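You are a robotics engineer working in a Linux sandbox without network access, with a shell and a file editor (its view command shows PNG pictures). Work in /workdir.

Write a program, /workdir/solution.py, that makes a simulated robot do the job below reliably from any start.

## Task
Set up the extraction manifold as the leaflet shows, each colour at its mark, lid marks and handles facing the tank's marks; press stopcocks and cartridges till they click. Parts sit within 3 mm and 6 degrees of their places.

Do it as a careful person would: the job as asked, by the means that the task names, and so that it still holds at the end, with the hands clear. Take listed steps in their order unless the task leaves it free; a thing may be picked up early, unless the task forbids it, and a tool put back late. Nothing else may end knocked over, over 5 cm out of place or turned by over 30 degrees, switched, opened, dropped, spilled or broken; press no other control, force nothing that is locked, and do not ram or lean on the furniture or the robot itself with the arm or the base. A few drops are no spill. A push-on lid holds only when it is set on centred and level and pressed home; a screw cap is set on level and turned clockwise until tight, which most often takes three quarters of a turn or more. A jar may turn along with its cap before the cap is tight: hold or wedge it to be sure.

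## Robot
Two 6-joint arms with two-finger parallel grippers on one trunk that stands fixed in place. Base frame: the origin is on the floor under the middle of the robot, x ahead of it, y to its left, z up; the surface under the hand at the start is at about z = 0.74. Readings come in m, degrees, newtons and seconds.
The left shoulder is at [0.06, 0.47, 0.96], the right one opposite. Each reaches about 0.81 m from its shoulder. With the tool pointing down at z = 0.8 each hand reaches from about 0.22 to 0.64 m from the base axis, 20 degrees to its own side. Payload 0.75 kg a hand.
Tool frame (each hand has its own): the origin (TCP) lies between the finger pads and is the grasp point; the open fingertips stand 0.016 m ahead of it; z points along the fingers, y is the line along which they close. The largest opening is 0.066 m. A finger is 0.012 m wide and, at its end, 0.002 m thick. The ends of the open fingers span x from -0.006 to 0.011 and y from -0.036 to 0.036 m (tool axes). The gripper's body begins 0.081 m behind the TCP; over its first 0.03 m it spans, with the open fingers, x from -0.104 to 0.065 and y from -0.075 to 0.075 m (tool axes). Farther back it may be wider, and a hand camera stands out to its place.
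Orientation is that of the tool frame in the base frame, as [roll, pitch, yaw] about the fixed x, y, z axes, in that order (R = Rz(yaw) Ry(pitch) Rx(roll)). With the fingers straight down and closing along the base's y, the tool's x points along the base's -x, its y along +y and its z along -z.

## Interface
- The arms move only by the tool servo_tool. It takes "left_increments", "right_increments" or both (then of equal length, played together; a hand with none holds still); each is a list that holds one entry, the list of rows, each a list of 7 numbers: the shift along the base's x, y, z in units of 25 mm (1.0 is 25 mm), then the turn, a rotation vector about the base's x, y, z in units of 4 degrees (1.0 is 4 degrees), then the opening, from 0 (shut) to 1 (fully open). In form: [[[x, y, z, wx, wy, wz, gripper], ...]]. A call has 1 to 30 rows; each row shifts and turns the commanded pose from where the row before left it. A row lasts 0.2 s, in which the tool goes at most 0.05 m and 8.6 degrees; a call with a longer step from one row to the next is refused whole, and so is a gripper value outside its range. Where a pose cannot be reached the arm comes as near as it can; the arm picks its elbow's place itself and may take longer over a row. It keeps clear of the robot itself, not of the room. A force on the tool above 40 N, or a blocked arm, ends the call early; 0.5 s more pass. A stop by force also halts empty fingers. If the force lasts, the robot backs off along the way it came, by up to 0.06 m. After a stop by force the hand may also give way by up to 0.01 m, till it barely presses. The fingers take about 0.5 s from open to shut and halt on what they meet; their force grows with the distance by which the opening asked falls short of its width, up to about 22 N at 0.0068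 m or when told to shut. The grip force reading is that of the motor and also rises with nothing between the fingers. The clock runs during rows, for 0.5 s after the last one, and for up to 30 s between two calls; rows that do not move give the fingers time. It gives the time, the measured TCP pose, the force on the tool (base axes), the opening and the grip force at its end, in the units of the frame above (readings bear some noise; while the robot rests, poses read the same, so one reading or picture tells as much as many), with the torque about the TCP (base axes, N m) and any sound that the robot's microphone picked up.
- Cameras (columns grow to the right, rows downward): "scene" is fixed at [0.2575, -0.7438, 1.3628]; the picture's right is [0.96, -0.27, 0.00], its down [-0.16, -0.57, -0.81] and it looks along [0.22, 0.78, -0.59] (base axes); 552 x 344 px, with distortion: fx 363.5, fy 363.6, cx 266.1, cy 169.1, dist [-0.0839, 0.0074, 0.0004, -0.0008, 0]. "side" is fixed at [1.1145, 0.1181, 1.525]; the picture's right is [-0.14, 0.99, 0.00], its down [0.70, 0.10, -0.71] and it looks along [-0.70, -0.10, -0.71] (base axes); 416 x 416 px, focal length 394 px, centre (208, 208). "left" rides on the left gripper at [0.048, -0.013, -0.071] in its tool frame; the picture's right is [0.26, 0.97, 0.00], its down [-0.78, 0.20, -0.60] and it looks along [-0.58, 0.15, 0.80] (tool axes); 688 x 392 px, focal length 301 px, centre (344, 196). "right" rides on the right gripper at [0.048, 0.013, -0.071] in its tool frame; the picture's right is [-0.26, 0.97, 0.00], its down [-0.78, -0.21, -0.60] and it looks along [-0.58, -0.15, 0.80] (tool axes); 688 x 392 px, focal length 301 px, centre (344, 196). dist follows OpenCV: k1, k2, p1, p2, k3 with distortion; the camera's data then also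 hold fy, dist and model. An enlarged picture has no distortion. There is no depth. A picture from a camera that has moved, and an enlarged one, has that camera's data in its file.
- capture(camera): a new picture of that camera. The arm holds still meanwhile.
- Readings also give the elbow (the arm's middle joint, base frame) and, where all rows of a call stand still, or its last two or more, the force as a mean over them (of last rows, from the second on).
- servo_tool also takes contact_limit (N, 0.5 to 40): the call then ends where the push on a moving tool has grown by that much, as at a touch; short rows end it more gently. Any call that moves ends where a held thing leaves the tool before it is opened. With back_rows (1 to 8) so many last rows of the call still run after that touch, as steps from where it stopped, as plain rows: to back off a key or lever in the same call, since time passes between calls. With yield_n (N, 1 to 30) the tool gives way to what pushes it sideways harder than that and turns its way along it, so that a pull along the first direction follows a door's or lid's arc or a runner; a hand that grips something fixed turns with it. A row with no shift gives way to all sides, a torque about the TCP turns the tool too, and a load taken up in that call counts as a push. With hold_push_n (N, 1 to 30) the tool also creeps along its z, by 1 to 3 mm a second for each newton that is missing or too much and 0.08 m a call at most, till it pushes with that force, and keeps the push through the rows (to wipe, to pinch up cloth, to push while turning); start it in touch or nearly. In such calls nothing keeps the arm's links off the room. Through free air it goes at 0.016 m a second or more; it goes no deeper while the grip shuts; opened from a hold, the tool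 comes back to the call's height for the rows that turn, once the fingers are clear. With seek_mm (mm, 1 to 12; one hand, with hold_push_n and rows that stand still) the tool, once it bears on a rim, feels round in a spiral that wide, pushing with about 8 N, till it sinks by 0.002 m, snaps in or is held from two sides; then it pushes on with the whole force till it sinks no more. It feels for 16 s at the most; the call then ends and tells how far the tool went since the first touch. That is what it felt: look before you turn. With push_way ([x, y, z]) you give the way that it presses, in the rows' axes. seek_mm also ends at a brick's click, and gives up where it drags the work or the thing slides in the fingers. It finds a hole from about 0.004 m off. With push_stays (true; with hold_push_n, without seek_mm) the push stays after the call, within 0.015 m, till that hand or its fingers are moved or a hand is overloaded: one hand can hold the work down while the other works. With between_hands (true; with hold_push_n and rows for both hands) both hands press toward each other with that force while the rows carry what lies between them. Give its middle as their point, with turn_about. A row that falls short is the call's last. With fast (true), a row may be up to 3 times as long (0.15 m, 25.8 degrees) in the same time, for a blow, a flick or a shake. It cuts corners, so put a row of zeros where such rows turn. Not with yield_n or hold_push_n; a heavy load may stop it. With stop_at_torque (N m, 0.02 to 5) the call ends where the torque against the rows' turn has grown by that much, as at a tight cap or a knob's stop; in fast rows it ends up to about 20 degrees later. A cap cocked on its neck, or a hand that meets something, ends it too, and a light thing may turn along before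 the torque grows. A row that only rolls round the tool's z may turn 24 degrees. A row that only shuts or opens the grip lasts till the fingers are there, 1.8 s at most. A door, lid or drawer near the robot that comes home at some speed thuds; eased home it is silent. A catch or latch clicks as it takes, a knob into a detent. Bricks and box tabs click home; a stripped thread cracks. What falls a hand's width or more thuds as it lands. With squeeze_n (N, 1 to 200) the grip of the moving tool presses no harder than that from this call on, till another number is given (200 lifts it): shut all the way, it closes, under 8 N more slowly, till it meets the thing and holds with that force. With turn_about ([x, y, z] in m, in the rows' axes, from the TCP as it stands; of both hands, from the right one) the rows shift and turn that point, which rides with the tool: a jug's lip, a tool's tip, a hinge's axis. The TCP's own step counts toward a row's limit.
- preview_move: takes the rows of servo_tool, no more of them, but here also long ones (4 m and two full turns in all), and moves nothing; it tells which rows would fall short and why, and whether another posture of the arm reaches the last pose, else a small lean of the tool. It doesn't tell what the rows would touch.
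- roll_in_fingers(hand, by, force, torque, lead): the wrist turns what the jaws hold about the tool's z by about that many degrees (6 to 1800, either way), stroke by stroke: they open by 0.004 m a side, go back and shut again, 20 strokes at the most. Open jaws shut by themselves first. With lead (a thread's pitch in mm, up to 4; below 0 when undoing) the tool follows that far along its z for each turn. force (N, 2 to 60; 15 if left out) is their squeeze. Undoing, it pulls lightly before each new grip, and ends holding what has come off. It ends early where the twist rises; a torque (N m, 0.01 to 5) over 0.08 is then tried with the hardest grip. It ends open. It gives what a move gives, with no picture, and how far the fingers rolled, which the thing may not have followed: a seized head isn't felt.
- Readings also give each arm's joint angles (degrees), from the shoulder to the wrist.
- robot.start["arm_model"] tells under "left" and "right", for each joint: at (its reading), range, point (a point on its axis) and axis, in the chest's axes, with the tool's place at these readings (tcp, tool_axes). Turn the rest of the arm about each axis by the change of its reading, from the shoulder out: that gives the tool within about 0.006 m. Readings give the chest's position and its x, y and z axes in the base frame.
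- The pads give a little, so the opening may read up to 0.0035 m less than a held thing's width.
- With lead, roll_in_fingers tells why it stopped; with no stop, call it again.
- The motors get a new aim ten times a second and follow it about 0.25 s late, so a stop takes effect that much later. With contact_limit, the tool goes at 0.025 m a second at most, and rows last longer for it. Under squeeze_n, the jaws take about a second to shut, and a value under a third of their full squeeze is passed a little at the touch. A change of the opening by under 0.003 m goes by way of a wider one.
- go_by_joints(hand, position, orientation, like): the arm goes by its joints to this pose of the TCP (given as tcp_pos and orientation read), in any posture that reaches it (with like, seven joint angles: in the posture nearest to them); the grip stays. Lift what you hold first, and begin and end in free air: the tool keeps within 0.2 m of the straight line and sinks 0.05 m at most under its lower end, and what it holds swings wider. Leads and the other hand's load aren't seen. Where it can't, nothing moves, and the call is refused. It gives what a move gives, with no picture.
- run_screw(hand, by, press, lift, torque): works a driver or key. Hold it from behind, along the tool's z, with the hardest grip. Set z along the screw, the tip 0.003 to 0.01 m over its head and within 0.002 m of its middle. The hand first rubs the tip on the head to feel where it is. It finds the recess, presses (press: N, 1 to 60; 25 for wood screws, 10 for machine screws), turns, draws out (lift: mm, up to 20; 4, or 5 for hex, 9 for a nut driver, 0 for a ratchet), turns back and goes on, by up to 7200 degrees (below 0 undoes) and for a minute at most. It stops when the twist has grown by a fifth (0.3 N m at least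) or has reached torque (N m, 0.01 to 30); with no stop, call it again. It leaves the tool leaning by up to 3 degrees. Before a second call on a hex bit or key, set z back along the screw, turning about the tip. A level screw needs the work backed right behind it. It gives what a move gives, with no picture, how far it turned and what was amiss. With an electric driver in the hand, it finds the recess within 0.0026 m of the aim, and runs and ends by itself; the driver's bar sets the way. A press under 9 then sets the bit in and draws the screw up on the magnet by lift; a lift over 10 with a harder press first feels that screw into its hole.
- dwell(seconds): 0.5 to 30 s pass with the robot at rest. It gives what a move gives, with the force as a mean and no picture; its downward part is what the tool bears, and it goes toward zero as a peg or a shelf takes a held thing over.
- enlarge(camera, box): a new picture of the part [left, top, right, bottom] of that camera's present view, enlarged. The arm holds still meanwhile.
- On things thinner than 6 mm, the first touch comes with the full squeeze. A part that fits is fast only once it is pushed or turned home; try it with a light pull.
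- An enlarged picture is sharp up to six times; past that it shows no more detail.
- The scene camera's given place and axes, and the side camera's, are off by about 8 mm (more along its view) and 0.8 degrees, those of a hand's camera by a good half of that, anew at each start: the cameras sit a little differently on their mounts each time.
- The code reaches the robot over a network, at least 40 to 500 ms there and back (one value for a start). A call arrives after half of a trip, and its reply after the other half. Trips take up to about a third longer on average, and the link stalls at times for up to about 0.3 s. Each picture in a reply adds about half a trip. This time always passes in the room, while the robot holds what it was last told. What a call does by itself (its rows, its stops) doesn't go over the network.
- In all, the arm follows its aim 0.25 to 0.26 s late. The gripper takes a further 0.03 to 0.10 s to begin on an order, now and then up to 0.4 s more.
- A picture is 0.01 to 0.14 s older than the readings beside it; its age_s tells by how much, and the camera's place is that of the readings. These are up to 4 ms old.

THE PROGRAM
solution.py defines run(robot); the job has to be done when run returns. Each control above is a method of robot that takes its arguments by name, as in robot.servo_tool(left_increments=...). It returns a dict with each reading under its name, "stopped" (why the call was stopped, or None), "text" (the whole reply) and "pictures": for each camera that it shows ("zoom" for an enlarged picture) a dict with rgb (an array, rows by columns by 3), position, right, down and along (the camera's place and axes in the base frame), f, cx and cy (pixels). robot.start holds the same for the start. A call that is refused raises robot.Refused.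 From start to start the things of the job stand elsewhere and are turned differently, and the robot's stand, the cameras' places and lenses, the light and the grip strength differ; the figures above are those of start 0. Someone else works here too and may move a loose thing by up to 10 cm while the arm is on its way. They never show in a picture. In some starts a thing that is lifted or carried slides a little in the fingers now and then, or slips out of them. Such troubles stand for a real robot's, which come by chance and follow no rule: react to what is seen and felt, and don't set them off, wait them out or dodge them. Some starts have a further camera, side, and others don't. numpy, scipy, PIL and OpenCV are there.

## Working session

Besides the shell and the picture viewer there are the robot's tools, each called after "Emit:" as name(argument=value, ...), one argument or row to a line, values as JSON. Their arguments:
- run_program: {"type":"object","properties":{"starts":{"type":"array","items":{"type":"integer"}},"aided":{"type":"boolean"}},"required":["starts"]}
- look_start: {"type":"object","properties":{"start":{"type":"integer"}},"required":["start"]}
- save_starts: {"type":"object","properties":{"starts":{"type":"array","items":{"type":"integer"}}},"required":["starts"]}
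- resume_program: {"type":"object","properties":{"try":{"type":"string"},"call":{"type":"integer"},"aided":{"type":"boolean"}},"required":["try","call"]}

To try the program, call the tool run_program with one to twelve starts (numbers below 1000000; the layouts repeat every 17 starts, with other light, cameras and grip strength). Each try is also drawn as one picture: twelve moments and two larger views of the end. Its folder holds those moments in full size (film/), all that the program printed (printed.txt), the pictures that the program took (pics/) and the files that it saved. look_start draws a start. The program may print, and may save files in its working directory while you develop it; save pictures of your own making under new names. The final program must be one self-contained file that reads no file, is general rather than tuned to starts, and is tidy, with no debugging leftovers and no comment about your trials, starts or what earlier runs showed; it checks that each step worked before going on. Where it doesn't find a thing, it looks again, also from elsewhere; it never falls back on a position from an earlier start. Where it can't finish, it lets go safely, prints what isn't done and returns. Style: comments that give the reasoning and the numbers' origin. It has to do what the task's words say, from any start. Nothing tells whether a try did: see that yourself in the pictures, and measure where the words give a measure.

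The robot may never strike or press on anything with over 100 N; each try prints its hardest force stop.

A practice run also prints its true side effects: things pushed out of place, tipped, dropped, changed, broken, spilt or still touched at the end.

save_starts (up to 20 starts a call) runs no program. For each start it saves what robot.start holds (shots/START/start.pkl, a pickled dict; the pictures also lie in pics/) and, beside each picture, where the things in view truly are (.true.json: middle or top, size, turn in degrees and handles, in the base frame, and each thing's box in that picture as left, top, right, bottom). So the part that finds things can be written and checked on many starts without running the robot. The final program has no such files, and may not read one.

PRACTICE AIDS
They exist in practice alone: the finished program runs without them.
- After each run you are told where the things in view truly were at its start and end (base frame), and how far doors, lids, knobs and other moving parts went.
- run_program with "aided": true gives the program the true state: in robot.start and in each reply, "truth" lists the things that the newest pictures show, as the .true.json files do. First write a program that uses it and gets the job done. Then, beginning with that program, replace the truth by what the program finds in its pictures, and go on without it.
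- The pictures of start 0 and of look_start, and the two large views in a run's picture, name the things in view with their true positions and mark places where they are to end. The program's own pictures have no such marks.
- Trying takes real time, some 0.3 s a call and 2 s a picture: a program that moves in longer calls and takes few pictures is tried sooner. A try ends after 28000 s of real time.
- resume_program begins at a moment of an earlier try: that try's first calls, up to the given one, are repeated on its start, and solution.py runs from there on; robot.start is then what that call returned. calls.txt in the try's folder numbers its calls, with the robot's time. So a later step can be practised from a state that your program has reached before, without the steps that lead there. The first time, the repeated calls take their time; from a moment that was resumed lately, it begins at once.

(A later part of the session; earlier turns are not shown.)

```bash
cd /workdir; cat src/a_geometry.py src/b_shapes.py src/c_models.py
```

```text
import contextlib
import functools
import itertools

import cv2
import numpy as np
from scipy.linalg import block_diag
from scipy.spatial.transform import Rotation

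DEG = np.pi / 180
MM = 1e-3
UP = np.array([0.0, 0.0, 1.0])


# ------------------------------------------------------------------------------------------
# Rigid poses: 4 x 4 matrices in metres. Most helpers also take stacks of them.
# ------------------------------------------------------------------------------------------

def unit(v):
    v = np.asarray(v, float)
    return v / (np.linalg.norm(v, axis=-1, keepdims=True) + 1e-12)


def turn(axis, angle):
    """Pose that turns by angle about the x (0), y (1) or z (2) axis."""
    angle = np.asarray(angle, float)
    pose = np.tile(np.eye(4), angle.shape + (1, 1))
    i, j = (axis + 1) % 3, (axis + 2) % 3
    pose[..., i, i] = pose[..., j, j] = np.cos(angle)
    pose[..., j, i] = np.sin(angle)
    pose[..., i, j] = -np.sin(angle)
    return pose


def shift(x=0.0, y=0.0, z=0.0):
    place = np.stack(np.broadcast_arrays(x, y, z), -1).astype(float)
    pose = np.tile(np.eye(4), place.shape[:-1] + (1, 1))
    pose[..., :3, 3] = place
    return pose


def inverse(pose):
    out = np.array(pose, float)
    out[..., :3, :3] = np.swapaxes(pose[..., :3, :3], -1, -2)
    out[..., :3, 3] = -(out[..., :3, :3] @ pose[..., :3, 3:])[..., 0]
    return out


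def carry(pose, points):
    """Points given in the pose's frame, expressed in the outer frame."""
    points = np.asarray(points)
    if points.ndim == 1:
        return pose[..., :3, :3] @ points + pose[..., :3, 3]
    return points @ np.swapaxes(pose[..., :3, :3], -1, -2) + pose[..., None, :3, 3]


def nudged(pose, step):
    """The pose shifted by step[:3] and turned about its own origin by step[3:] (outer axes)."""
    out = pose.copy()
    out[:3, :3] = cv2.Rodrigues(np.array(step[3:], float))[0] @ pose[:3, :3]
    out[:3, 3] += step[:3]
    return out


def step_between(start, end):
    """The step with which nudged() takes start to end."""
    return np.r_[end[:3, 3] - start[:3, 3],
                 Rotation.from_matrix(end[:3, :3] @ start[:3, :3].T).as_rotvec()]


def apart(a, b):
    """Distance and angle between two poses."""
    step = step_between(a, b)
    return np.linalg.norm(step[:3]), np.linalg.norm(step[3:])


def angle_between(a, b):
    return np.arccos(np.clip(np.sum(unit(a) * unit(b), -1), -1, 1))


def heading(v):
    return np.arctan2(v[..., 1], v[..., 0])


def wrapped(angle):
    return (angle + np.pi) % (2 * np.pi) - np.pi


def cross(a, b):
    """np.cross for rows of three, without its overhead."""
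    return np.stack([a[..., 1] * b[..., 2] - a[..., 2] * b[..., 1],
                     a[..., 2] * b[..., 0] - a[..., 0] * b[..., 2],
                     a[..., 0] * b[..., 1] - a[..., 1] * b[..., 0]], -1)


# ------------------------------------------------------------------------------------------
# Shapes: every thing is a few convex solids, which serve both for seeing and for keeping clear.
# ------------------------------------------------------------------------------------------

# Paints, by rank: where two meet in a picture, the edge is sought by the one named first.
RED, YELLOW, GREEN, BLUE, DARK, WHITE, SLATE, GREY, PLAIN = range(9)
COLOURS = {RED: "red", YELLOW: "yellow", GREEN: "green", BLUE: "blue"}


class Block:
    """A convex solid with eight corners (mm), numbered like a cube's: 4 x + 2 y + z."""
    FACES = ((0, 1, 3, 2), (4, 6, 7, 5), (0, 4, 5, 1), (2, 3, 7, 6), (0, 2, 6, 4), (1, 5, 7, 3))

    def __init__(self, paint, corners):
        self.paint = paint
        self.corners = corners = np.asarray(corners, float) * MM
        planes = []
        for a, b, c, d in self.FACES:
            normal = unit(cross(corners[c] - corners[a], corners[d] - corners[b]) / MM ** 2)
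            normal *= np.sign(normal @ (corners[a] - corners.mean(0)))
            planes.append(np.r_[normal, (corners @ normal).max()])
        self.planes = np.array(planes)
        points, ways = [], []
        for a, bit in itertools.product(range(8), (1, 2, 4)):
            along = corners[a | bit] - corners[a]
            length = np.linalg.norm(along)
            under_print = not a & 1 and np.linalg.norm(corners[a | 1] - corners[a]) < 0.5 * MM
            if length > 2 * MM and not under_print:
                count = int(np.sqrt(length / MM) * 1.2)
                points += [corners[a] + along * (k + 0.7) / (count + 0.4) for k in range(count)]
                ways += [along / length] * count
        self.edges = np.array(points), np.array(ways)

    def skin(self, spacing):
        """Points all over the surface, at most spacing apart."""
        c = self.corners.reshape(2, 2, 2, 3)
        lengths = [np.linalg.norm(np.diff(c, axis=k), axis=-1).max() for k in range(3)]
        grid = np.stack(np.meshgrid(*[np.linspace(0, 1, int(n / spacing) + 2) for n in lengths]), -1)
        grid = grid.reshape(-1, 3)
        grid = grid[((grid == 0) | (grid == 1)).any(1)]
        share = np.stack([1 - grid, grid], -1)
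        return np.einsum("ni,nj,nk,ijkd->nd", share[:, 0], share[:, 1], share[:, 2], c)


def box(paint, xs, ys, zs):
    return Block(paint, list(itertools.product(xs, ys, zs)))


def span(size, middle=0.0):
    return middle - size / 2, middle + size / 2


class Round:
    """A cylinder or cut cone (mm) along the z of its frame; rims tells which rims show an edge."""

    def __init__(self, paint, zs, radius, top_radius=None, at=(0, 0), frame=np.eye(4), rims=(0, 1)):
        self.paint = paint
        self.frame = frame @ shift(at[0] * MM, at[1] * MM)
        self.zs = np.array(zs, float) * MM
        self.radii = np.array([radius, radius if top_radius is None else top_radius], float) * MM
        self.slope = np.diff(self.radii)[0] / np.diff(self.zs)[0]
        around = turn(2, np.arange(16) * np.pi / 8)
        outward, tangent = around[:, :3, 0], around[:, :3, 1]
        sides = np.c_[outward - self.slope * UP, np.full(16, self.radii[0] - self.slope * self.zs[0])]
        planes = np.r_[sides / np.hypot(1, self.slope), [[0, 0, -1, -self.zs[0]], [0, 0, 1, self.zs[1]]]]
        normals = planes[:, :3] @ self.frame[:3, :3].T
        self.planes = np.c_[normals, planes[:, 3] + normals @ self.frame[:3, 3]]
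        rings = [carry(self.frame, outward * r + UP * z) for r, z in zip(self.radii, self.zs)]
        self.corners = np.concatenate(rings)
        self.edges = (np.array([rings[k] for k in rims]).reshape(-1, 3),
                      np.tile(tangent @ self.frame[:3, :3].T, (len(rims), 1)))
        count = int(np.sqrt(np.diff(self.zs)[0] / MM) * 1.8) if np.diff(self.zs)[0] > 2 * MM else 0
        self.shares = (np.arange(count) + 0.7) / (count + 0.4)

    def flanks(self, eye):
        """Points and directions along the two lines at which the eye's rays graze the side."""
        local = (eye - self.frame[:3, 3]) @ self.frame[:3, :3]
        grazing = (self.radii[0] + self.slope * (local[2] - self.zs[0])) / (np.hypot(*local[:2]) + 1e-9)
        if abs(grazing) > 0.95 or not len(self.shares):
            return np.zeros((0, 3)), np.zeros((0, 3))
        angles = np.arctan2(local[1], local[0]) + np.arccos(grazing) * np.array([-1, 1])
        outward = np.cos(angles)[:, None] * self.frame[:3, 0] + np.sin(angles)[:, None] * self.frame[:3, 1]
        low, high = [self.frame[:3, 3] + outward * r + self.frame[:3, 2] * z
                     for r, z in zip(self.radii, self.zs)]
        points = low[:, None] + (high - low)[:, None] * self.shares[:, None]
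        return points.reshape(-1, 3), np.repeat(unit(high - low), len(self.shares), 0)

    def skin(self, spacing):
        low, high = self.corners.reshape(2, 16, 3)[:, ::1 if self.radii.max() > 1.3 * spacing else 2]
        shares = np.linspace(0, 1, int(np.diff(self.zs)[0] / spacing) + 2)
        return (low + (high - low) * shares[:, None, None]).reshape(-1, 3)


class Shape:
    """Several solids in one frame. Unseen ones, like glass, only count for keeping clear."""

    def __init__(self, solids, unseen=()):
        self.solids = list(solids)
        self.bodies = [s for s in self.solids + list(unseen) if np.ptp(s.corners, axis=0).min() > 0.5 * MM]
        self.planes = np.concatenate([s.planes for s in self.solids]).astype(np.float32)
        self.first_plane = np.cumsum([0] + [len(s.planes) for s in self.solids])
        self.paints = np.array([s.paint for s in self.solids])
        self.corners = np.concatenate([s.corners for s in self.solids + list(unseen)])
        self.middle = (self.corners.min(0) + self.corners.max(0)) / 2
        self.half = np.ptp(self.corners, axis=0) / 2
        self.radius = np.linalg.norm(self.corners - self.middle, axis=1).max()
        self.edges = [np.concatenate(part) for part in zip(*[s.edges for s in self.solids])]

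    def skin(self):
        return np.concatenate([body.skin(np.clip(self.radius / 10, 4 * MM, 12 * MM)) for body in self.bodies])

    def cast(self, eye, points, shrink=0.0):
        """Where the ray from the eye to each point first meets the shape (1: at the point), and the paint."""
        normals = self.planes[:, :3]
        room = (self.planes[:, 3] - shrink - normals @ eye).astype(np.float32)[:, None]
        rate = normals @ (points - eye).astype(np.float32).T + np.float32(1e-12)
        reach = room / rate
        ins, outs = np.where(rate < 0, reach, np.float32(0)), np.where(rate > 0, reach, np.float32(1e9))
        hits = np.empty((len(self.solids), len(points)), np.float32)
        for k, (a, b) in enumerate(zip(self.first_plane, self.first_plane[1:])):
            enter = ins[a:b].max(0)
            hits[k] = np.where(enter < outs[a:b].min(0), enter, np.inf)
        nearest = hits.min(0)
        return nearest, np.where(np.isfinite(nearest), self.paints[hits.argmin(0)], PLAIN)

    def lines(self, eye):
        """Points and directions on all lines that may show as an edge from the eye."""
        parts = [self.edges] + [s.flanks(eye) for s in self.solids if isinstance(s, Round)]
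        return [np.concatenate(part) for part in zip(*parts)]

    def distances(self, points, far):
        """How far outside the shape each point lies (on the low side near corners), up to far."""
        out = np.full(len(points), far, np.float32)
        near = np.flatnonzero((np.abs(points - self.middle) < self.half + far).all(1))
        if len(near):
            close = points[near].T
            for body in self.bodies:
                out[near] = np.minimum(out[near], (body.planes[:, :3] @ close - body.planes[:, 3:]).max(0))
        return out


# ------------------------------------------------------------------------------------------
# The things. Sizes are in mm, measured on the parts by fitting outlines to close-up pictures.
# Each frame has z up from the foot, x along the row of four, and the marks on the -y side.
# ------------------------------------------------------------------------------------------

BENCH = 0.74
SEATS = {RED: -60, YELLOW: -20, GREEN: 20, BLUE: 60}  # marks 1 to 4 along the tank, rack and lid
BOARD_TOP = 8
TANK_FLOOR, TANK_RIM = 16, 110
POST_X, POST_TOP, RACK_FLOOR, RACK_DECK = 94, 90, 4, 50
LID_UNDERSIDE, LID_TOP, PORT_TOP = 22.8, 32.8, 40.8
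TUBE_TOP, STOPCOCK_TOP, CARTRIDGE_TOP = 82, 29, 73
TIP, PLUG = 7, 6  # the length of the tips of stopcocks and cartridges, and how deep they plug in


def tank_shape():
    marks = [box(colour, span(22, x), span(12.7, -42.7), (8.1, 8.2)) for colour, x in SEATS.items()]
    glass = [box(PLAIN, span(236), span(5, side * 27.5), (8, TANK_RIM)) for side in (-1, 1)]
    glass += [box(PLAIN, span(5, side * 115.5), span(60), (8, TANK_RIM)) for side in (-1, 1)]
    gauge = [Round(PLAIN, span(21), 21, frame=shift(140 * MM, 0, 72 * MM) @ turn(0, 90 * DEG)),
             box(PLAIN, (118, 149), (-9, 27), (26, 52))]
    base = [box(DARK, span(256), span(110), (0, 8)), box(WHITE, span(170), span(17, -42.7), (8, 8.1))]
    return Shape(base + marks + gauge, glass)


def rack_shape():
    plates = [box(WHITE, span(222), span(46), zs) for zs in ((0, RACK_FLOOR), (15, 18), (47, RACK_DECK))]
    posts = [Round(WHITE, (RACK_DECK, POST_TOP), 6, at=(side * POST_X, 0)) for side in (-1, 1)]
    holes = [Round(PLAIN, (RACK_DECK, RACK_DECK + 0.1), 8.5, at=(x, 0), rims=(1,)) for x in SEATS.values()]
    return Shape(plates + posts + holes)


def lid_shape():
    marks = [box(colour, span(21, x), span(10, -21), (LID_TOP, LID_TOP + 0.1)) for colour, x in SEATS.items()]
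    ports = [Round(DARK, (LID_TOP, PORT_TOP), 5.75, at=(x, 0)) for x in SEATS.values()]
    legs = [Round(DARK, (4, LID_UNDERSIDE), 3.75, at=at, rims=()) for at in itertools.product(span(217), span(40))]
    underneath = box(PLAIN, span(222), span(46), (0, LID_UNDERSIDE))
    return Shape([box(WHITE, span(236), span(60), (LID_UNDERSIDE, LID_TOP))] + marks + ports + legs, [underneath])


def tube_shape(colour):
    bore = Round(PLAIN, (76, 76.05), 8.1, rims=())  # seen from inside, the band is too dull to count
    return Shape([Round(colour, (60, 76), 8.1), bore], [Round(PLAIN, (0, TUBE_TOP), 8)])


def tip_solids():
    return [Round(WHITE, (0, 0.6), 1.5, 2.1, rims=(0,)), Round(WHITE, (0.6, TIP), 2.1, rims=())]


def stopcock_shape(colour):
    hub = Round(colour, (4.5, 10), 4, frame=shift(z=14 * MM) @ turn(0, 90 * DEG), rims=())
    handle = box(colour, span(15.6), (-13.8, -10), span(5.2, 14))
    return Shape(tip_solids() + [Round(WHITE, (TIP, 21), 6.5), Round(WHITE, (21, STOPCOCK_TOP), 6), hub, handle])


def cartridge_shape(colour):
    return Shape(tip_solids() + [
        Round(WHITE, (TIP, 11), 4, 8, rims=(0,)), Round(WHITE, (11, 49), 8, rims=(0,)), Round(colour, (49, 65), 8.1),
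        Round(WHITE, (65, 71), 8, rims=()), Round(WHITE, (71, CARTRIDGE_TOP), 10)])


CUPS = (-78, -26, 26, 78)


def tube_board_shape():
    plate = [box(GREY, span(260), span(250), (7.7, BOARD_TOP)), box(WHITE, span(90), span(13, -117), (8, 8.1))]
    return Shape(plate + [Round(SLATE, (8, 29), 12, at=(x, -75)) for x in CUPS],
                 [box(PLAIN, span(260), span(250), (0, 8))] + [Round(PLAIN, (29, 32), 12, at=(x, -75)) for x in CUPS])


def cartridge_board_shape():
    plate = [box(GREY, span(220), span(170), (7.7, BOARD_TOP)), box(WHITE, span(90), span(14, -77), (8, 8.1))]
    stands = [(x, y, radius, top) for x in CUPS for y, radius, top in ((50, 12, 35), (-35, 6, 18))]
    rims = [Round(PLAIN, (top, top + 3), radius, at=(x, y)) for x, y, radius, top in stands]
    return Shape(plate + [Round(SLATE, (8, top), radius, at=(x, y)) for x, y, radius, top in stands],
                 [box(PLAIN, span(220), span(170), (0, 8))] + rims)


def leaflet_shape():
    """A sheet that leans back on its easel, taken as one wedge."""
    return Shape([Block(WHITE, [(x, y, z) for x in span(420) for y, z in ((-96, 0), (90, 265), (96, 0), (96, 265))])])


LEAFLET_FOOT = box(WHITE, span(420), (-96, -56), (0, 1))  # the sheet's lowest strip, as if it lay flat

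# The beam that carries the arms, their feet on it, and the mast behind them.
TRUNK = Shape([box(DARK, (-200, 175), span(1200), (0, 835)), box(DARK, (-200, -40), span(100), (835, 1600))]
              + [Round(DARK, (835, 1000), 95, at=(60, y)) for y in span(940)])
FOREARM_SHAPE = Shape([Round(DARK, (-30, 330), 40)])

# A hand's frame has the tool's axes and its origin midway between the very ends of the fingers.
FINGERTIPS = shift(3 * MM, 0, 16 * MM)
# Cuts through a finger: z, its extent in x, and how far its inner and outer face lie beyond the gap.
FINGER_CUTS = [(0, (-5, 5), (0, 1.6)), (-22, (-12.1, 9.6), (1.9, 11)), (-45, (-19.5, 14.4), (3.8, 19.5)),
               (-64, (-26, 20), (4, 23)), (-97, (-30, 24), (2, 24))]


def finger_solids(gap, pieces):
    return [Block(DARK, [(cut[1][i], side * (gap / MM / 2 + cut[2][j]), cut[0])
                         for i in (0, 1) for j in (0, 1) for cut in (back, front)])
            for front, back in zip(FINGER_CUTS, FINGER_CUTS[1:pieces + 1]) for side in (-1, 1)]


class Hand:
    """A gripper at one opening: as a body, as what hides things from its own camera, and as points."""

    def __init__(self, gap):
        fingers = finger_solids(gap, 4)
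        knuckles = shift(13 * MM, 0, -66 * MM) @ turn(0, 90 * DEG)
        bulges = [Round(DARK, span(25, side * (gap / MM / 2 + 13.2)), 11.5, frame=knuckles) for side in (-1, 1)]
        rail, motor = box(DARK, (-28, 20), span(150), (-127, -97)), box(DARK, span(64), span(56), (-215, -127))
        housing = box(DARK, (-108, -28), span(50), (-162, -112))
        camera = box(DARK, (20, 63), span(48), (-107, -81))
        self.body = Shape(fingers + bulges + [rail, motor, housing, camera])
        self.screen = Shape(fingers + bulges + [rail])
        # Points stand sparser away from the tips, and each then stands for a ball of half that spacing.
        spacings = [2.5, 2.5, 5, 5] + [8] * 6 + [14] * 4
        skins = [solid.skin(spacing * MM) for solid, spacing in zip(self.body.solids, spacings)]
        self.points = np.concatenate(skins)
        self.radii = np.interp(-self.points[:, 2], [0.015, 0.045, 0.1], [0, 1 * MM, 7 * MM])

    @staticmethod
    @functools.lru_cache(None)
    def _of(millimetres):
        return Hand(millimetres * MM)

    @staticmethod
    def at(gap):
        return Hand._of(max(0, round(gap / MM)))
```

```bash
cd /workdir; cat src/d_vision.py src/e_kinematics.py
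```

```text
# ------------------------------------------------------------------------------------------
# Seeing: a shape's outline is laid on the edges of one or more pictures.
# ------------------------------------------------------------------------------------------

# For each paint, the mix of red, green and blue that is higher inside it than beside it. The
# colours' mixes sum to zero, so that shade and gloss make no edges in them.
EDGE_MIX = np.array([[1, -.75, -.25], [.6, .4, -1], [-.6, 1, -.4], [-.5, -.5, 1], [-.3, -.4, -.3],
                     [.6, 0, .4], [-.4, -.3, -.3], [1.2, -2.2, 1.2], [0, 0, 0]], np.float32)
# The step in that mix, as a share of the local brightness, that counts as a full edge.
FULL_EDGE = np.array([.25, .25, .14, .22, .22, .16, .16, .16, 1], np.float32)
# Hue (degrees), hue tolerance and least saturation of the four colours. The mat is green too,
# with a saturation of 0.2 to 0.3; brass and wood have hues under 40.
COLOUR_RANGE = {RED: (0, 18, .28), YELLOW: (49, 13, .33), GREEN: (133, 24, .38), BLUE: (222, 17, .33)}


class View:
    """A picture with its camera: pose has x to the right, y down and z along the view."""

    def __init__(self, picture, pose, gains=1.0, screens=()):
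        self.pose = pose
        self.focal = float(picture["f"])
        self.centre = np.array([picture["cx"], picture["cy"]], float) - 0.5
        self.rgb, self.gains = picture["rgb"], np.float32(gains)
        self.size = np.array(self.rgb.shape[1::-1])
        self.screens = list(screens)  # (shape, pose) of what may hide the things looked for
        self._blurred, self._colours = {}, None

    @property
    def image(self):
        return self.rgb.astype(np.float32) * self.gains

    def project(self, points):
        local = (points - self.pose[:3, 3]) @ self.pose[:3, :3]
        depth = np.maximum(local[..., 2], 1e-3)
        return self.centre + self.focal * local[..., :2] / depth[..., None], depth

    def rays(self, pixels):
        flat = (np.asarray(pixels, float) - self.centre) / self.focal
        return flat @ self.pose[:3, :2].T + self.pose[:3, 2]

    def at_height(self, pixels, height):
        rays = self.rays(pixels)
        return self.pose[:3, 3] + rays * ((height - self.pose[2, 3]) / np.minimum(rays[..., 2:], -1e-3))

    def within(self, pixels, margin=3):
        return ((pixels > margin) & (pixels < self.size - 1 - margin)).all(-1)

    def cast(self, points):
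        """Where the ray to each point first meets one of the screens (1: at the point), and the paint there."""
        nearest, paints = np.full(len(points), np.inf), np.full(len(points), PLAIN)
        if not self.screens:
            return nearest, paints
        eye = self.pose[:3, 3]
        middles = np.array([carry(pose, shape.middle) for shape, pose in self.screens]) - eye
        radii = np.array([shape.radius for shape, _ in self.screens])
        crossing = np.sum(middles ** 2, 1) - (unit(points - eye) @ middles.T) ** 2 < radii ** 2
        for k in np.flatnonzero(crossing.any(0)):
            shape, pose = self.screens[k]
            rays, back = np.flatnonzero(crossing[:, k]), inverse(pose)
            hits, found = shape.cast(carry(back, eye), carry(back, points[rays]))
            nearer = hits < nearest[rays]
            nearest[rays[nearer]], paints[rays[nearer]] = hits[nearer], found[nearer]
        return nearest, paints

    def blurred(self, sigma):
        if sigma not in self._blurred:
            self._blurred[sigma] = cv2.GaussianBlur(self.image, (0, 0), sigma)
        return self._blurred[sigma]

    def colours(self):
        """How surely each pixel is red, yellow, green or blue, from 0 to 1."""
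        if self._colours is None:
            hue, saturation, value = cv2.split(cv2.cvtColor(self.blurred(0.8), cv2.COLOR_RGB2HSV))
            saturation = saturation * value / (value + 6)
            self._colours = np.dstack([
                np.clip((width - np.abs((hue - middle + 180) % 360 - 180)) / 6 + 0.5, 0, 1)
                * np.clip((saturation - least) / 0.1 + 0.5, 0, 1) * (value > 30)
                for middle, width, least in COLOUR_RANGE.values()]).astype(np.float32)
        return self._colours

    def patches(self, mask, least=4):
        """Middle and area of the connected patches of a mask."""
        _, _, stats, middles = cv2.connectedComponentsWithStats(mask.astype(np.uint8))
        keep = 1 + np.flatnonzero(stats[1:, cv2.CC_STAT_AREA] >= least)
        return middles[keep], stats[keep, cv2.CC_STAT_AREA]


def pick_pixels(image, pixels):
    pixels = pixels.astype(np.float32)
    return cv2.remap(image, pixels[..., 0], pixels[..., 1], cv2.INTER_LINEAR, borderMode=cv2.BORDER_REPLICATE)


class Outline:
    """The edge points that a view should show of a shape, each with its normal and inner paint."""

    def __init__(self, view, shape, pose):
        back = inverse(pose)
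        eye = carry(back, view.pose[:3, 3])
        local, ways = shape.lines(eye)
        index = np.flatnonzero(view.within(view.project(carry(pose, local))[0]))
        index = index[shape.cast(eye, local[index], shrink=0.25 * MM)[0] > 1]
        hits, backdrop = view.cast(carry(pose, local[index]))
        index, backdrop = index[hits > 0.995], backdrop[hits > 0.995]
        points = carry(pose, local[index])
        pixels, depth = view.project(points)
        along = view.project(points + ways[index] @ pose[:3, :3].T * 1e-4)[0] - pixels
        end_on = np.linalg.norm(along, axis=1) < 0.2 * 1e-4 * view.focal / depth
        normals = unit(along)[:, ::-1] * [1, -1]
        aside = normals @ (back[:3, :3] @ view.pose[:3, :2]).T
        aside *= np.maximum(0.5 * MM, 1.3 * depth / view.focal)[:, None]
        _, paints = shape.cast(eye, np.r_[local[index] - aside, local[index] + aside])
        before, after = paints.reshape(2, -1)
        blends_in = (np.minimum(before, after) == backdrop) & (np.maximum(before, after) == PLAIN)
        keep = (before != after) & ~end_on & ~blends_in
        self.points, self.pixels, self.depth = points[keep], pixels[keep], depth[keep]
        self.normals = (normals * np.where(before < after, 1, -1)[:, None])[keep]  # from inside to outside
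        self.paints = np.minimum(before, after)[keep]
        self.view = view

    def contrast(self, pixels, gap, sigma):
        """The step in each point's mix across the pixels (points by tries), and that as a share of a full edge."""
        across = self.normals[:, None] * gap
        image = self.view.blurred(sigma)
        inner, outer = pick_pixels(image, pixels - across), pick_pixels(image, pixels + across)
        step = ((inner - outer) @ EDGE_MIX[self.paints][:, :, None])[..., 0]
        share = step / ((inner + outer) @ np.full(3, 1 / 6, np.float32) + 12) / FULL_EDGE[self.paints][:, None]
        tinted = np.flatnonzero(self.paints <= BLUE)
        if len(tinted):
            inward = (self.normals * (1 + 1 * MM * self.view.focal / self.depth)[:, None])[tinted, None]
            # Gloss washes the colour out at a round part's very edge, so it is also sought 1 mm inside.
            sure = np.maximum(*[pick_pixels(self.view.colours(), (pixels - across)[tinted] - inside)
                                for inside in (self.normals[tinted, None], inward)])
            share[tinted] *= np.minimum(2 * sure[np.arange(len(tinted)), :, self.paints[tinted]], 1)
        white = self.paints == WHITE
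        if white.any():
            red, green, blue = cv2.split(pick_pixels(image, (pixels - across - self.normals[:, None])[white]))
            low, high = np.minimum(np.minimum(red, green), blue), np.maximum(np.maximum(red, green), blue)
            share[white] = np.minimum(share[white], 1.5) * np.clip((low / (high + 6) - 0.72) / 0.08, 0, 1)
        return step, share * self.view.within(pixels, 1)

    def best_shift(self, reach, stride):
        """The shift in the picture, up to reach pixels, at which the most points lie on edges, and their count."""
        line = np.arange(-int(reach / stride), int(reach / stride) + 1) * stride
        shifts = np.stack(np.meshgrid(line, line), -1).reshape(-1, 2)
        shifts = shifts[np.linalg.norm(shifts, axis=1) <= reach + 1e-6].astype(np.float32)
        pixels = self.pixels.astype(np.float32)[:, None] + shifts
        _, share = self.contrast(pixels, max(1.0, 0.9 * stride), 0.8 if stride < 3.3 else 1.5)
        votes = np.clip(share, -0.3, 1).sum(0)
        return shifts[votes.argmax()], votes.max()

    def nearest_edges(self, reach):
        """For each point, how far out along its normal the picture's edge lies (pixels), and how strong it is."""
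        stride = max(1.0, reach / 8)
        offsets = np.arange(-round(reach / stride) - 1, round(reach / stride) + 2) * stride
        pixels = self.pixels[:, None] + self.normals[:, None] * offsets[:, None]
        step, share = self.contrast(pixels, 1.2 * stride, 0.8 if stride < 2 else 1.5)
        peak = (step[:, 1:-1] >= step[:, :-2]) & (step[:, 1:-1] >= step[:, 2:])
        merit = peak * np.sqrt(np.clip(share[:, 1:-1], 0, 2)) / (1 + 0.6 * (offsets[1:-1] / reach) ** 2)
        rows, best = np.arange(len(step)), merit.argmax(1) + 1
        a, b, c = step[rows, best - 1], step[rows, best], step[rows, best + 1]
        between = np.clip(0.5 * (c - a) / np.maximum(2 * b - a - c, 1e-3), -0.5, 0.5)
        strength = np.clip((share[rows, best] - 0.2) / 0.5, 0, 1) * peak[rows, best - 1]
        return offsets[best] + between * stride, strength

    def rates(self, origin):
        """Pixels that each point moves along its normal for a step of the shape about the origin."""
        slant = np.sum(self.normals * (self.pixels - self.view.centre), 1) / self.view.focal
        rate = np.c_[self.normals, -slant] @ self.view.pose[:3, :3].T * (self.view.focal / self.depth)[:, None]
        return np.c_[rate, cross(self.points - origin, rate)]


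class Fit:
    """A pose found in pictures. Of count outline points the share support lies on edges."""

    def __init__(self, pose, support=0.0, count=0, information=np.zeros((6, 6))):
        self.pose, self.support, self.count, self.information = pose, support, count, information

    @property
    def merit(self):
        """Support, marked down where so few points show that they might lie on edges by chance."""
        return self.support * self.count / (self.count + 8)

    @property
    def evidence(self):
        """How many more points lie on edges than the four in ten that clutter may give."""
        return (self.support - 0.4) * self.count

    def trust(self, least):
        """Inverse covariance of the pose. Edge points are not independent, and no fit is better than least."""
        floor = np.diag(np.r_[[least] * 3, [0.15 * DEG] * 3] ** 2)
        return np.linalg.inv(6 * np.linalg.inv(self.information + belief(50, 50, 20, 20)) + floor)


def belief(across, height, lean, spin):
    """Inverse covariance of a pose known to so many mm across and in height, and degrees of lean and spin."""
    return np.diag(np.array([across * MM, across * MM, height * MM, lean * DEG, lean * DEG, spin * DEG]) ** -2.0)


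def refine(view, shape, pose, prior, reach=3 * MM, expected=None):
    """Fit the shape's pose to the view's edges, from a guess that is off by up to reach across the view."""
    expected = pose if expected is None else expected
    for share in (1, 0.7, 0.45, 0.25, 0.12, 0.05, 0):
        outline = Outline(view, shape, pose)
        if len(outline.points) < 6:
            return Fit(pose)
        per_metre = view.focal / np.median(outline.depth)
        # Rounded corners and facets put real edges some 0.1 mm off the plain solids' edges.
        noise = np.hypot(0.4, 0.1 * MM * per_metre)
        window = max(4 * noise, 2.0, share * reach * per_metre)
        offsets, strength = outline.nearest_edges(window)
        rates, scale, step = outline.rates(pose[:3, 3]), window / 4, np.zeros(6)
        pull = prior @ step_between(pose, expected)
        for slack in (2.5, 1.5, 1.2):  # edges far from the others' verdict lose their say
            weight = strength / scale ** 2 / (1 + ((offsets - rates @ step) / (slack * scale)) ** 2) ** 2
            information = rates.T @ (rates * weight[:, None])
            step = np.linalg.solve(information + prior, rates.T @ (weight * offsets) + pull)
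        pose = nudged(pose, step)
    return Fit(pose, np.mean(strength * (np.abs(offsets) < 2.6 * noise)), len(offsets), information)


def slide(view, shape, pose, reach, stride, level=True):
    """Move the pose, level or else across the view, to where its outline matches best; also gives the match."""
    outline = Outline(view, shape, pose)
    if len(outline.points) < 6:
        return pose, 0.0
    middle = outline.points.mean(0)
    pixel, depth = view.project(middle)
    per_metre = view.focal / depth
    offset, votes = outline.best_shift(reach * per_metre, max(1.2, stride * per_metre))
    if level and view.rays(pixel + offset)[2] < -0.3:
        moved = view.at_height(pixel + offset, middle[2])
    else:
        moved = view.pose[:3, 3] + view.rays(pixel + offset) * depth
    return shift(*(moved - middle)) @ pose, votes / (len(outline.points) + 8)


# ------------------------------------------------------------------------------------------
# An arm's geometry. The lengths and ranges are those of robot.start["arm_model"]; the joints
# are counted as on the right arm: waist, shoulder, elbow, forearm roll, wrist bend, wrist roll.
# ------------------------------------------------------------------------------------------

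UPPER_ARM, FOREARM, WRIST_TO_TCP = 0.30594, 0.3, 0.19974
CRANK = np.arctan2(0.06, 0.3)  # the elbow stands 60 mm ahead of the upright upper arm
# The wrist is kept bent one way: servo_tool does not take it through the straight posture.
JOINT_RANGE = np.array([[-175, -104, 2, -178, 3, -178], [175, 70, 178, 178, 126, 178]]) * DEG
# How far each joint (rows) gives under the weight that hangs out along the upper arm, the
# forearm, the tool's z and its x (columns) when that is level; fitted to readings at rest.
SAG = np.array([[0, 0, 0, 0], [1.09, .45, .21, -.08], [0, .57, -.04, -.08], [0, 0, .89, -.06],
                [0, 0, .16, .14], [0, 0, 0, .28]]) * DEG


def links(joints):
    """Poses, from the shoulder, of the waist, elbow, rolled forearm (at the wrist) and TCP."""
    q = np.moveaxis(joints, -1, 0)
    waist = turn(2, q[0])
    elbow = waist @ turn(1, q[1] + CRANK) @ shift(z=UPPER_ARM) @ turn(1, q[2] - CRANK)
    wrist = elbow @ shift(z=FOREARM) @ turn(2, q[3])
    return waist, elbow, wrist, wrist @ turn(1, q[4]) @ turn(2, q[5]) @ shift(z=WRIST_TO_TCP)


def joint_axes(joints):
    """Direction of each joint's axis and a point on it, from the shoulder."""
    waist, elbow, wrist, tool = [link[..., :3, :] for link in links(joints)]
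    return (np.stack([waist[..., 2], waist[..., 1], waist[..., 1], wrist[..., 2], wrist[..., 1], tool[..., 2]], -2),
            np.stack([waist[..., 3]] * 2 + [elbow[..., 3]] + [wrist[..., 3]] * 3, -2))


def sag(joints):
    """How far beyond its aim each joint comes to rest under the arm's weight."""
    _, elbow, _, tool = [link[..., :3, :] for link in links(joints)]
    levers = np.stack([unit(elbow[..., 3]), elbow[..., 2], tool[..., 2], tool[..., 0]], -2)
    return np.sum(joint_axes(joints)[0] * cross(SAG @ levers, -UP), -1)


def posture(tool):
    """Joint angles for TCP poses (from the shoulder); NaN out of reach."""
    wrist = tool[..., :3, 3] - WRIST_TO_TCP * tool[..., :3, 2]
    far = np.linalg.norm(wrist, axis=-1)
    with np.errstate(invalid="ignore"):
        slope = np.arccos(wrist[..., 2] / far)
        upper = slope - np.arccos((UPPER_ARM ** 2 + far ** 2 - FOREARM ** 2) / (2 * UPPER_ARM * far))
        fore = slope + np.arccos((FOREARM ** 2 + far ** 2 - UPPER_ARM ** 2) / (2 * FOREARM * far))
    rest = inverse(turn(2, heading(wrist)) @ turn(1, fore)) @ tool
    return np.stack([heading(wrist), upper - CRANK, fore - upper + CRANK, heading(rest[..., 2]),
                     np.arccos(np.clip(rest[..., 2, 2], -1, 1)), np.arctan2(rest[..., 2, 1], -rest[..., 2, 0])], -1)


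def twists(axes, points, origin):
    """How a pose at the origin steps (rows) for a turn about each axis (columns)."""
    return np.c_[cross(axes, origin - points), axes].T


class Linkage:
    """Where an arm's fingertips and camera truly are for given readings of its joints.

    errors holds the offsets of the six joints, the step of the shoulder's mounting and that of
    the hand on the wrist. They are found at each start from pictures of the things on the bench.
    """
    # Their spread: readings are 2 to 6 degrees off in all, mostly in the wrist; a hand camera 0.5.
    SPREAD = np.r_[np.array([1, 0.6, 0.6, 2.5, 2, 2.5]) * DEG, np.repeat([2 * MM, 0.4 * DEG, 1.5 * MM, 0.5 * DEG], 3)]

    def __init__(self, shoulder, lens):
        self.shoulder = shoulder
        self.lens = lens  # the camera in the hand's frame
        self.set_errors(np.zeros(18))

    def set_errors(self, errors):
        self.errors = errors
        self.base = nudged(self.shoulder, errors[6:12])
        self.tips = nudged(FINGERTIPS, errors[12:])

    def hand(self, joints):
        return self.base @ links(joints + self.errors[:6])[3] @ self.tips

    def camera(self, joints):
        return self.hand(joints) @ self.lens

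    def posture(self, hand):
        return posture(inverse(self.base) @ hand @ inverse(self.tips)) - self.errors[:6]

    def rates(self, joints, origin):
        """How a pose at the origin, which rides with the hand, steps with each of the errors."""
        axes, points = joint_axes(joints + self.errors[:6])
        columns = [twists(axes @ self.base[:3, :3].T, carry(self.base, points), origin)]
        for frame in (self.base, self.hand(joints)):
            columns += [np.r_[frame[:3, :3], np.zeros((3, 3))], twists(frame[:3, :3].T, frame[:3, 3], origin)]
        return np.hstack(columns)


class Sighting:
    """A fit of a thing at rest, kept as its pose in the camera that saw it."""

    def __init__(self, linkage, joints, camera, thing, fit):
        self.linkage, self.joints, self.thing = linkage, joints, thing
        self.seen = inverse(camera) @ fit.pose
        self.information = fit.trust(0.4 * MM)  # the joints have that much play

    def pose(self):
        return self.linkage.camera(self.joints) @ self.seen


def calibrate(linkages, sightings):
    """Find the arms' errors and the things' poses with which all sightings agree best."""
    things = list(dict.fromkeys(s.thing for s in sightings))
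    size = 18 * len(linkages) + 6 * len(things)
    own = {linkage: np.arange(18) + 18 * k for k, linkage in enumerate(linkages)}
    own.update({thing: np.arange(6) + size - 6 * (k + 1) for k, thing in enumerate(things)})
    for slack in (1e4, 1e3, 200, 50, 20, 12, 12, 12):  # wrong fits and moved things lose their say by degrees
        information, pull = np.zeros((size, size)), np.zeros(size)
        for linkage in linkages:
            information[own[linkage], own[linkage]] += linkage.SPREAD ** -2
            pull[own[linkage]] -= linkage.errors / linkage.SPREAD ** 2
        for thing in things:
            expected, prior = thing.resting()
            information[np.ix_(own[thing], own[thing])] += prior
            pull[own[thing]] += prior @ step_between(thing.pose, expected)
        for s in sightings:
            pose = s.pose()
            miss = step_between(pose, s.thing.pose)
            rates = np.c_[s.linkage.rates(s.joints, pose[:3, 3]), -np.eye(6)]
            weighted = rates.T @ s.information / (1 + miss @ s.information @ miss / slack)
            both = np.r_[own[s.linkage], own[s.thing]]
            information[np.ix_(both, both)] += weighted @ rates
            pull[both] += weighted @ miss
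        step = np.linalg.solve(information, pull)
        for linkage in linkages:
            linkage.set_errors(linkage.errors + step[own[linkage]])
        for thing in things:
            thing.pose = nudged(thing.pose, step[own[thing]])
```

```bash
cd /workdir; cat src/f_arm.py src/g_cell.py
```

```text
# ------------------------------------------------------------------------------------------
# Driving an arm.
# ------------------------------------------------------------------------------------------

class Trouble(Exception):
    """A step did not go as meant; the caller looks again and tries anew."""


WIDE_OPEN = 66 * MM
# How far each joint comes to rest short of its aim, from friction: half the lost motion on reversing.
FRICTION_LAG = np.array([0.3, 0.72, 0.45, 0.18, 0.18, 0.25]) * DEG
# Joint steps below these move the fingertips by under 0.4 mm and are not worth breaking the friction.
LEAST_STEP = np.array([0.04, 0.04, 0.06, 0.12, 0.1, 0.15]) * DEG
STIFFNESS = np.array([100, 190, 520, 24, 96, 17])  # N m per radian, measured by pressing on the bench
FASTEST_JOINT = 9 * DEG  # per row, so that the soft joints keep near the planned path


def camera_in(picture):
    pose = shift(*picture["position"])
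    pose[:3, :3] = Rotation.from_matrix(np.c_[picture["right"], picture["down"], picture["along"]]).as_matrix()
    return pose


class Arm:
    """One arm with its gripper and camera. Poses given to it and by it are true ones, of the hand's frame."""

    def __init__(self, robot, side):
        self.robot, self.side = robot, side
        self.mirror = 1 if side == "right" else -1
        self.wide = robot.start["pictures"].get(side) or robot.capture(camera=side)["pictures"][side]
        self.mount = inverse(self.tcp_in(robot.start)) @ camera_in(self.wide)
        self.linkage = Linkage(shift(0.06, -0.47 * self.mirror, 0.96), inverse(FINGERTIPS) @ self.mount)
        self.gains = np.ones(3)  # that take the colour cast out of its pictures
        self.load = self.in_hand = None
        self.clicks = 0  # heard during its calls: parts that snapped in, less those that popped out
        self.read(robot.start)
        self.opening = self.gap
        # servo_tool only takes steps. This is where they are thought to have left the motors' aim;
        # every move corrects it.
        self.aim = self.aim_for(self.joints)

    def tcp_in(self, reply):
        pose = shift(*reply[self.side + "_tcp_pos"])
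        pose[:3, :3] = Rotation.from_euler("xyz", reply[self.side + "_orientation"], degrees=True).as_matrix()
        return pose

    def tcp(self, joints):
        return self.linkage.shoulder @ links(joints)[3]

    def aim_for(self, joints):
        return self.tcp(joints - sag(joints))

    def tcp_rates(self, joints):
        return twists(*joint_axes(joints), links(joints)[3][:3, 3])

    def joints_near(self, joints, tcp):
        """The joints that give a TCP pose close to theirs; damped, as a straight wrist leaves two rolls open."""
        weights = np.repeat([1, 0.1], 3)
        for _ in range(2):
            rates = self.tcp_rates(joints) * weights[:, None]
            miss = step_between(self.tcp(joints), tcp) * weights
            joints = joints + np.linalg.solve(rates.T @ rates + 2e-4 * np.eye(6), rates.T @ miss)
        return joints

    def read(self, reply):
        joints = np.array(reply[self.side + "_joint angles"])[[0, 1, 3, 4, 5, 6]] * DEG
        joints[[0, 3, 5]] *= self.mirror
        self.take_joints(self.joints_near(joints, self.tcp_in(reply)))  # the pose is read more finely
        self.gap = reply[self.side + "_gripper_width"]

    def listen(self, reply):
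        for line in reply["text"].splitlines():
            if line.startswith("heard"):
                self.clicks += line.count("snap") - line.count("pop")
        return reply

    def take_joints(self, joints):
        self.joints = joints
        if self.load:
            self.load.pose = self.hand @ self.in_hand

    @property
    def hand(self):
        return self.linkage.hand(self.joints)

    @contextlib.contextmanager
    def supposing(self, joints):
        """Think for a while of the arm, with its load, as standing at these joint angles."""
        real = self.joints
        self.take_joints(joints)
        try:
            yield
        finally:
            self.take_joints(real)

    def joints_for(self, hand):
        joints = self.linkage.posture(hand)
        if not ((joints > JOINT_RANGE[0]) & (joints < JOINT_RANGE[1])).all():
            raise Trouble(f"the {self.side} arm does not reach")
        return joints

    def send(self, aims, **options):
        """Take the motors' aim through these TCP poses, a row each where the rows' limits allow."""
        rows = []
        for aim in aims:
            step = step_between(self.aim, aim) / np.repeat([25 * MM, 4 * DEG], 3)
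            count = int(max(np.linalg.norm(step[:3]), np.linalg.norm(step[3:])) / 1.95) + 1
            rows += [(step / count).tolist() + [float(np.clip(self.opening / WIDE_OPEN, 0, 1))]] * count
            self.aim = aim
        for batch in np.array_split(rows, (len(rows) + 29) // 30):
            reply = self.robot.servo_tool(**{self.side + "_increments": [batch.tolist()]}, **options)
            self.read(self.listen(reply))
            if reply["stopped"]:
                self.aim = self.aim_for(self.joints)
                raise Trouble(f"the {self.side} arm was stopped: {reply['stopped']}")

    def follow(self, path, free=True):
        """Go through the joint angles, a row each. Moving joints are aimed ahead by their friction lag.

        A last row takes that lead off again, or the joints would creep on. In free air, what they
        then miss tells how far off the aim was thought to be.
        """
        path = np.vstack([self.joints, path])
        moving = np.ptp(path, axis=0) > LEAST_STEP
        leads = FRICTION_LAG * np.sign(np.diff(path, axis=0)) * moving
        self.send(self.aim_for(np.vstack([path[1:] + leads, [path[-1] + leads[-1]] * 2, path[-1]])))
        if free:
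            miss = self.joints_near(path[-1], self.tcp(self.joints)) - path[-1]
            stirred = moving | (np.abs(self.joints - path[0]) > 2 * LEAST_STEP)
            # Each landing also scatters by about 0.8 mm, so a short move is only half believed.
            share = 0.85 if max(np.ptp(path, axis=0).max() / 20, np.abs(miss[:3]).max()) > 0.4 * DEG else 0.45
            self.aim = nudged(self.aim, share * self.tcp_rates(path[-1]) @ (miss * stirred))

    def joint_line(self, start, end, pace=1.0):
        """Rows straight through joint space: at full pace 30 mm or 6 degrees of the tool each, eased at the ends."""
        poses = self.tcp(np.linspace(start, end, 7))
        distance, angle = np.sum([apart(a, b) for a, b in zip(poses, poses[1:])], 0)
        count = int(max(distance / 0.03, angle / (6 * DEG), np.abs(end - start).max() / FASTEST_JOINT) / pace) + 2
        speeds = np.r_[0.5, np.ones(count - 2), 0.5]
        return start + (end - start) * (np.cumsum(speeds) / speeds.sum())[:, None]

    def straight_path(self, hand, stride):
        start = self.hand
        step = step_between(start, hand)
        count = int(max(np.linalg.norm(step[:3]) / stride, np.linalg.norm(step[3:]) / (3 * DEG))) + 1
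        path = [self.joints]
        for k in range(1, count + 1):
            joints = self.joints_for(nudged(start, step * k / count))
            path += list(np.linspace(path[-1], joints, int(np.abs(joints - path[-1]).max() / FASTEST_JOINT) + 2)[1:])
        return np.array(path[1:])

    def glide(self, hand, stride=12 * MM, free=True):
        self.follow(self.straight_path(hand, stride), free)

    def settle(self, hand, tolerance=1 * MM, points=np.zeros((1, 3)), loose=None, tries=5):
        """Land again and again till the points (in the hand's frame) are in place; along loose they matter less."""
        for _ in range(tries):
            miss = carry(self.hand, points) - carry(hand, points)
            if loose is not None:
                miss -= 0.6 * np.outer(miss @ loose, loose)
            if np.linalg.norm(miss, axis=1).max() < tolerance:
                return
            self.glide(hand)

    def bear_down(self, force, point):
        """Press down at a point and stay so. Each joint is aimed ahead by as much as it gives under that force."""
        ahead = self.linkage.rates(self.joints, point)[2, :6] * -force / STIFFNESS
        self.follow([self.joints + ahead], free=False)

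    def grip(self, opening):
        self.opening = opening
        self.send([self.aim] * 3)

    def picture(self, box=None):
        """A picture from the hand's camera, whole or of a box in it; it also tells where the arm has crept."""
        if box is None:
            reply = self.robot.capture(camera=self.side)
        else:
            reply = self.robot.enlarge(camera=self.side, box=[float(v) for v in box])
        picture = self.listen(reply)["pictures"][self.side if box is None else "zoom"]
        self.take_joints(self.joints_near(self.joints, camera_in(picture) @ inverse(self.mount)))
        return picture


# ------------------------------------------------------------------------------------------
# The work cell: what is where, looking at it, and moving through it without touching anything.
# ------------------------------------------------------------------------------------------

ROOMY = 20 * MM  # more room than this is not told apart
FOUND = 0.5      # the merit from which a fit is believed


class Thing:
    def __init__(self, name, shape, plate=None, flat=False):
        self.name, self.shape = name, shape
        self.plate = plate  # the level oblong by which a large thing is first spotted
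        self.flat = flat    # known to stand flat on the bench
        self.pose = None
        self.lost = True    # not seen yet, or no longer seen at that pose
        self.seated = False

    @property
    def middle(self):
        return carry(self.pose, self.shape.middle)

    @property
    def corners(self):
        return carry(self.pose, self.shape.corners)

    @property
    def prior(self):
        """How well its pose, when no hand holds it, is known before a new look."""
        return belief(15, 2, 0.2, 6) if self.flat or (self.seated and self.plate) else belief(10, 3, 6, 8)

    def resting(self):
        """Its pose if it stood level, and how sure that is: others may stand on a board or half on it."""
        level = shift(*self.pose[:2, 3], BENCH + (0 if self.flat else 4 * MM)) @ turn(2, heading(self.pose[:3, 0]))
        return level, belief(1e3, 0.3, 0.1, 1e3) if self.flat else belief(1e3, 6, 10, 1e3)


class Cell:
    def __init__(self, robot):
        self.arms = self.left, self.right = Arm(robot, "left"), Arm(robot, "right")
        self.tank = Tank()
        self.rack, self.lid = Rack(self.tank), Lid(self.tank)
        self.boards = [Thing(name, shape, shape.solids[0], flat=True) for name, shape in
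                       (("tube board", tube_board_shape()), ("cartridge board", cartridge_board_shape()))]
        self.leaflet = Thing("leaflet", leaflet_shape(), LEAFLET_FOOT, flat=True)
        self.tubes = [Tube(colour, self.rack) for colour in COLOURS]
        self.stopcocks = [Stopcock(colour, self.lid) for colour in COLOURS]
        self.cartridges = [Cartridge(colour, self.lid) for colour in COLOURS]
        self.large = [self.tank, self.lid, self.rack] + self.boards + [self.leaflet]
        self.small = self.tubes + self.stopcocks + self.cartridges
        self.random = np.random.default_rng(0)

    def other(self, arm):
        return self.left if arm is self.right else self.right

    def holder(self, thing):
        return next((arm for arm in self.arms if arm.load is thing), None)

    def known(self, but=()):
        return [thing for thing in self.large + self.small if thing.pose is not None and thing not in but]

    def manifold(self):
        return [self.tank] + [part for part in self.known() if part.seated]

    def place(self, thing, pose):
        """Note a new pose of the thing; what is assembled with it goes along."""
        if thing.pose is not None and thing in self.manifold():
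            change = pose @ inverse(thing.pose)
            for other in self.manifold():
                other.pose, other.lost = change @ other.pose, False
        thing.pose, thing.lost = pose, False
        arm = self.holder(thing)
        if arm:
            arm.in_hand = inverse(arm.hand) @ pose

    def lose(self, thing):
        for other in self.manifold() if thing in self.manifold() else [thing]:
            other.lost = True

    @property
    def clicks(self):
        return self.left.clicks + self.right.clicks

    # ---- keeping clear ----

    def obstacles(self, but=(), arm=None):
        """(shape, pose) of all known things but some, and of an arm."""
        found = [(thing.shape, thing.pose) for thing in self.known(but)] + [(TRUNK, np.eye(4))]
        if arm:
            found += [(Hand.at(arm.gap).body, arm.hand), (FOREARM_SHAPE, arm.linkage.base @ links(arm.joints)[1])]
        return found

    @staticmethod
    def room(points, radii, obstacles, bench=True, most=ROOMY):
        """For each set of balls (sets by points by 3), the least distance to the obstacles and the bench."""
        flat = points.reshape(-1, 3)
        far = most + np.max(radii)
        distances = np.minimum(flat[:, 2] - BENCH if bench else far, np.full(len(flat), far))
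        x, y, z = np.ascontiguousarray(flat.T)
        low, high = np.array([x.min(), y.min(), z.min()]), np.array([x.max(), y.max(), z.max()])
        for shape, pose in obstacles:
            middle, half = carry(pose, shape.middle), np.abs(pose[:3, :3]) @ shape.half + far
            if (middle - half < high).all() and (middle + half > low).all():
                near = np.flatnonzero(np.abs(z - middle[2]) < half[2])
                near = near[(np.abs(x[near] - middle[0]) < half[0]) & (np.abs(y[near] - middle[1]) < half[1])]
                distances[near] = np.minimum(distances[near], shape.distances(carry(inverse(pose), flat[near]), far))
        return np.minimum((distances.reshape(points.shape[:-1]) - radii).min(-1), most)

    def room_along(self, arm, path):
        """The room that the arm and its load have at each of these joint angles."""
        obstacles = self.obstacles([arm.load], self.other(arm))
        hand, hands = Hand.at(max(arm.gap, arm.opening)), arm.linkage.hand(path)
        points, radii = hand.points[::2], hand.radii[::2]
        if arm.load:
            skin = carry(arm.in_hand, arm.load.shape.skin)
            points, radii = np.r_[points, skin], np.r_[radii, np.zeros(len(skin))]
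        forearm = carry(arm.linkage.base @ links(path)[1], np.outer(np.linspace(0, FOREARM, 12), UP))
        return np.minimum(self.room(carry(hands, points), radii, obstacles), self.room(forearm, 40 * MM, obstacles))

    def go(self, arm, goal):
        """Move to the joint angles: directly, by a raised way, or by a detour."""
        start = arm.joints
        ends = self.room_along(arm, np.array([start, goal]))

        def passable(corners):
            path = np.vstack([arm.joint_line(a, b, 0.5) for a, b in zip(corners, corners[1:])])
            rows = np.arange(len(path))
            # Where an end is tight, the room may grow gradually from there.
            needed = np.minimum(np.minimum(ends[0] + 2 * MM * rows, ends[1] + 2 * MM * rows[::-1]), ROOMY) - 4 * MM
            return all((self.room_along(arm, path[k::3]) > needed[k::3]).all() for k in range(min(3, len(path))))

        def ways():
            yield []
            raised = np.array([0, -1, 0, 0, 0.6, 0]) * DEG
            for a, b in sorted(itertools.product((0, 7, 15, 28), repeat=2), key=sum)[1:]:
                yield [start + a * raised] * (a > 0) + [goal + b * raised] * (b > 0)
            for k in range(80):
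                spread = np.array([8, 10, 15, 15, 15, 15]) * DEG * (1 + k / 40)
                yield [end + 18 * raised + self.random.normal(0, spread) for end in (start, goal)]

        for vias in ways():
            corners = [start] + [np.clip(via, *JOINT_RANGE * 0.96) for via in vias] + [goal]
            if passable(corners):
                arm.follow(np.vstack([arm.joint_line(a, b) for a, b in zip(corners, corners[1:])]))
                return
        raise Trouble(f"no free way for the {arm.side} arm")

    def park(self, arm):
        """Out to the arm's own side, high, fingers down, unless it is about there."""
        if arm.hand[1, 3] * arm.mirror > -0.3 or arm.hand[2, 3] < 1.04:
            self.go(arm, np.array([20 * arm.mirror, -25, 105, 0, 90, -20 * arm.mirror]) * DEG)

    # ---- looking ----

    def view(self, arm, points=None, margin=0.0):
        """A picture enlarged to the points with a margin (m) round them, or else the whole picture."""
        box = None
        if points is not None:
            whole = View(arm.wide, arm.linkage.camera(arm.joints))
            pixels, depth = whole.project(points)
            border = (margin * whole.focal / depth)[:, None]
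            low, high = np.clip([(pixels - border).min(0), (pixels + border).max(0)], 0, whole.size)
            size = whole.size * np.clip(((high - low) / whole.size).max(), 1 / 6, 1)  # sharp up to six times
            if size[0] < 0.9 * whole.size[0]:
                corner = np.clip((low + high - size) / 2, 0, whole.size - size - 0.01)
                box = np.r_[corner, corner + size]
        return self.view_of(arm, arm.picture(box))

    def view_of(self, arm, picture):
        view = View(picture, arm.linkage.camera(arm.joints), arm.gains)
        other = self.other(arm)
        view.arm, view.joints = arm, arm.joints
        view.hands = view.screens = [(Hand.at(arm.gap).screen, arm.hand), (Hand.at(other.gap).body, other.hand)]
        return view

    def screen(self, view, thing=None):
        """Let all else that may stand before the thing hide it in the view."""
        view.screens = view.hands + [(t.shape, t.pose) for t in self.known([thing]) if not t.lost]
        return view

    def fit(self, view, thing, reach, prior=None):
        """Fit the thing in the view, within reach of where it is thought to be."""
        self.screen(view, thing)
        prior = thing.prior if prior is None else prior
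        guess = slide(view, thing.shape, thing.pose, reach, max(1 * MM, reach / 20), level=False)[0]
        guesses = [guess] + [thing.pose] * bool(apart(guess, thing.pose)[0] > 2 * MM)
        fit = max((refine(view, thing.shape, guess, prior, 3 * MM, thing.pose) for guess in guesses),
                  key=lambda f: f.merit)
        return refine(view, thing.shape, fit.pose, prior, 1.5 * MM, thing.pose)
```

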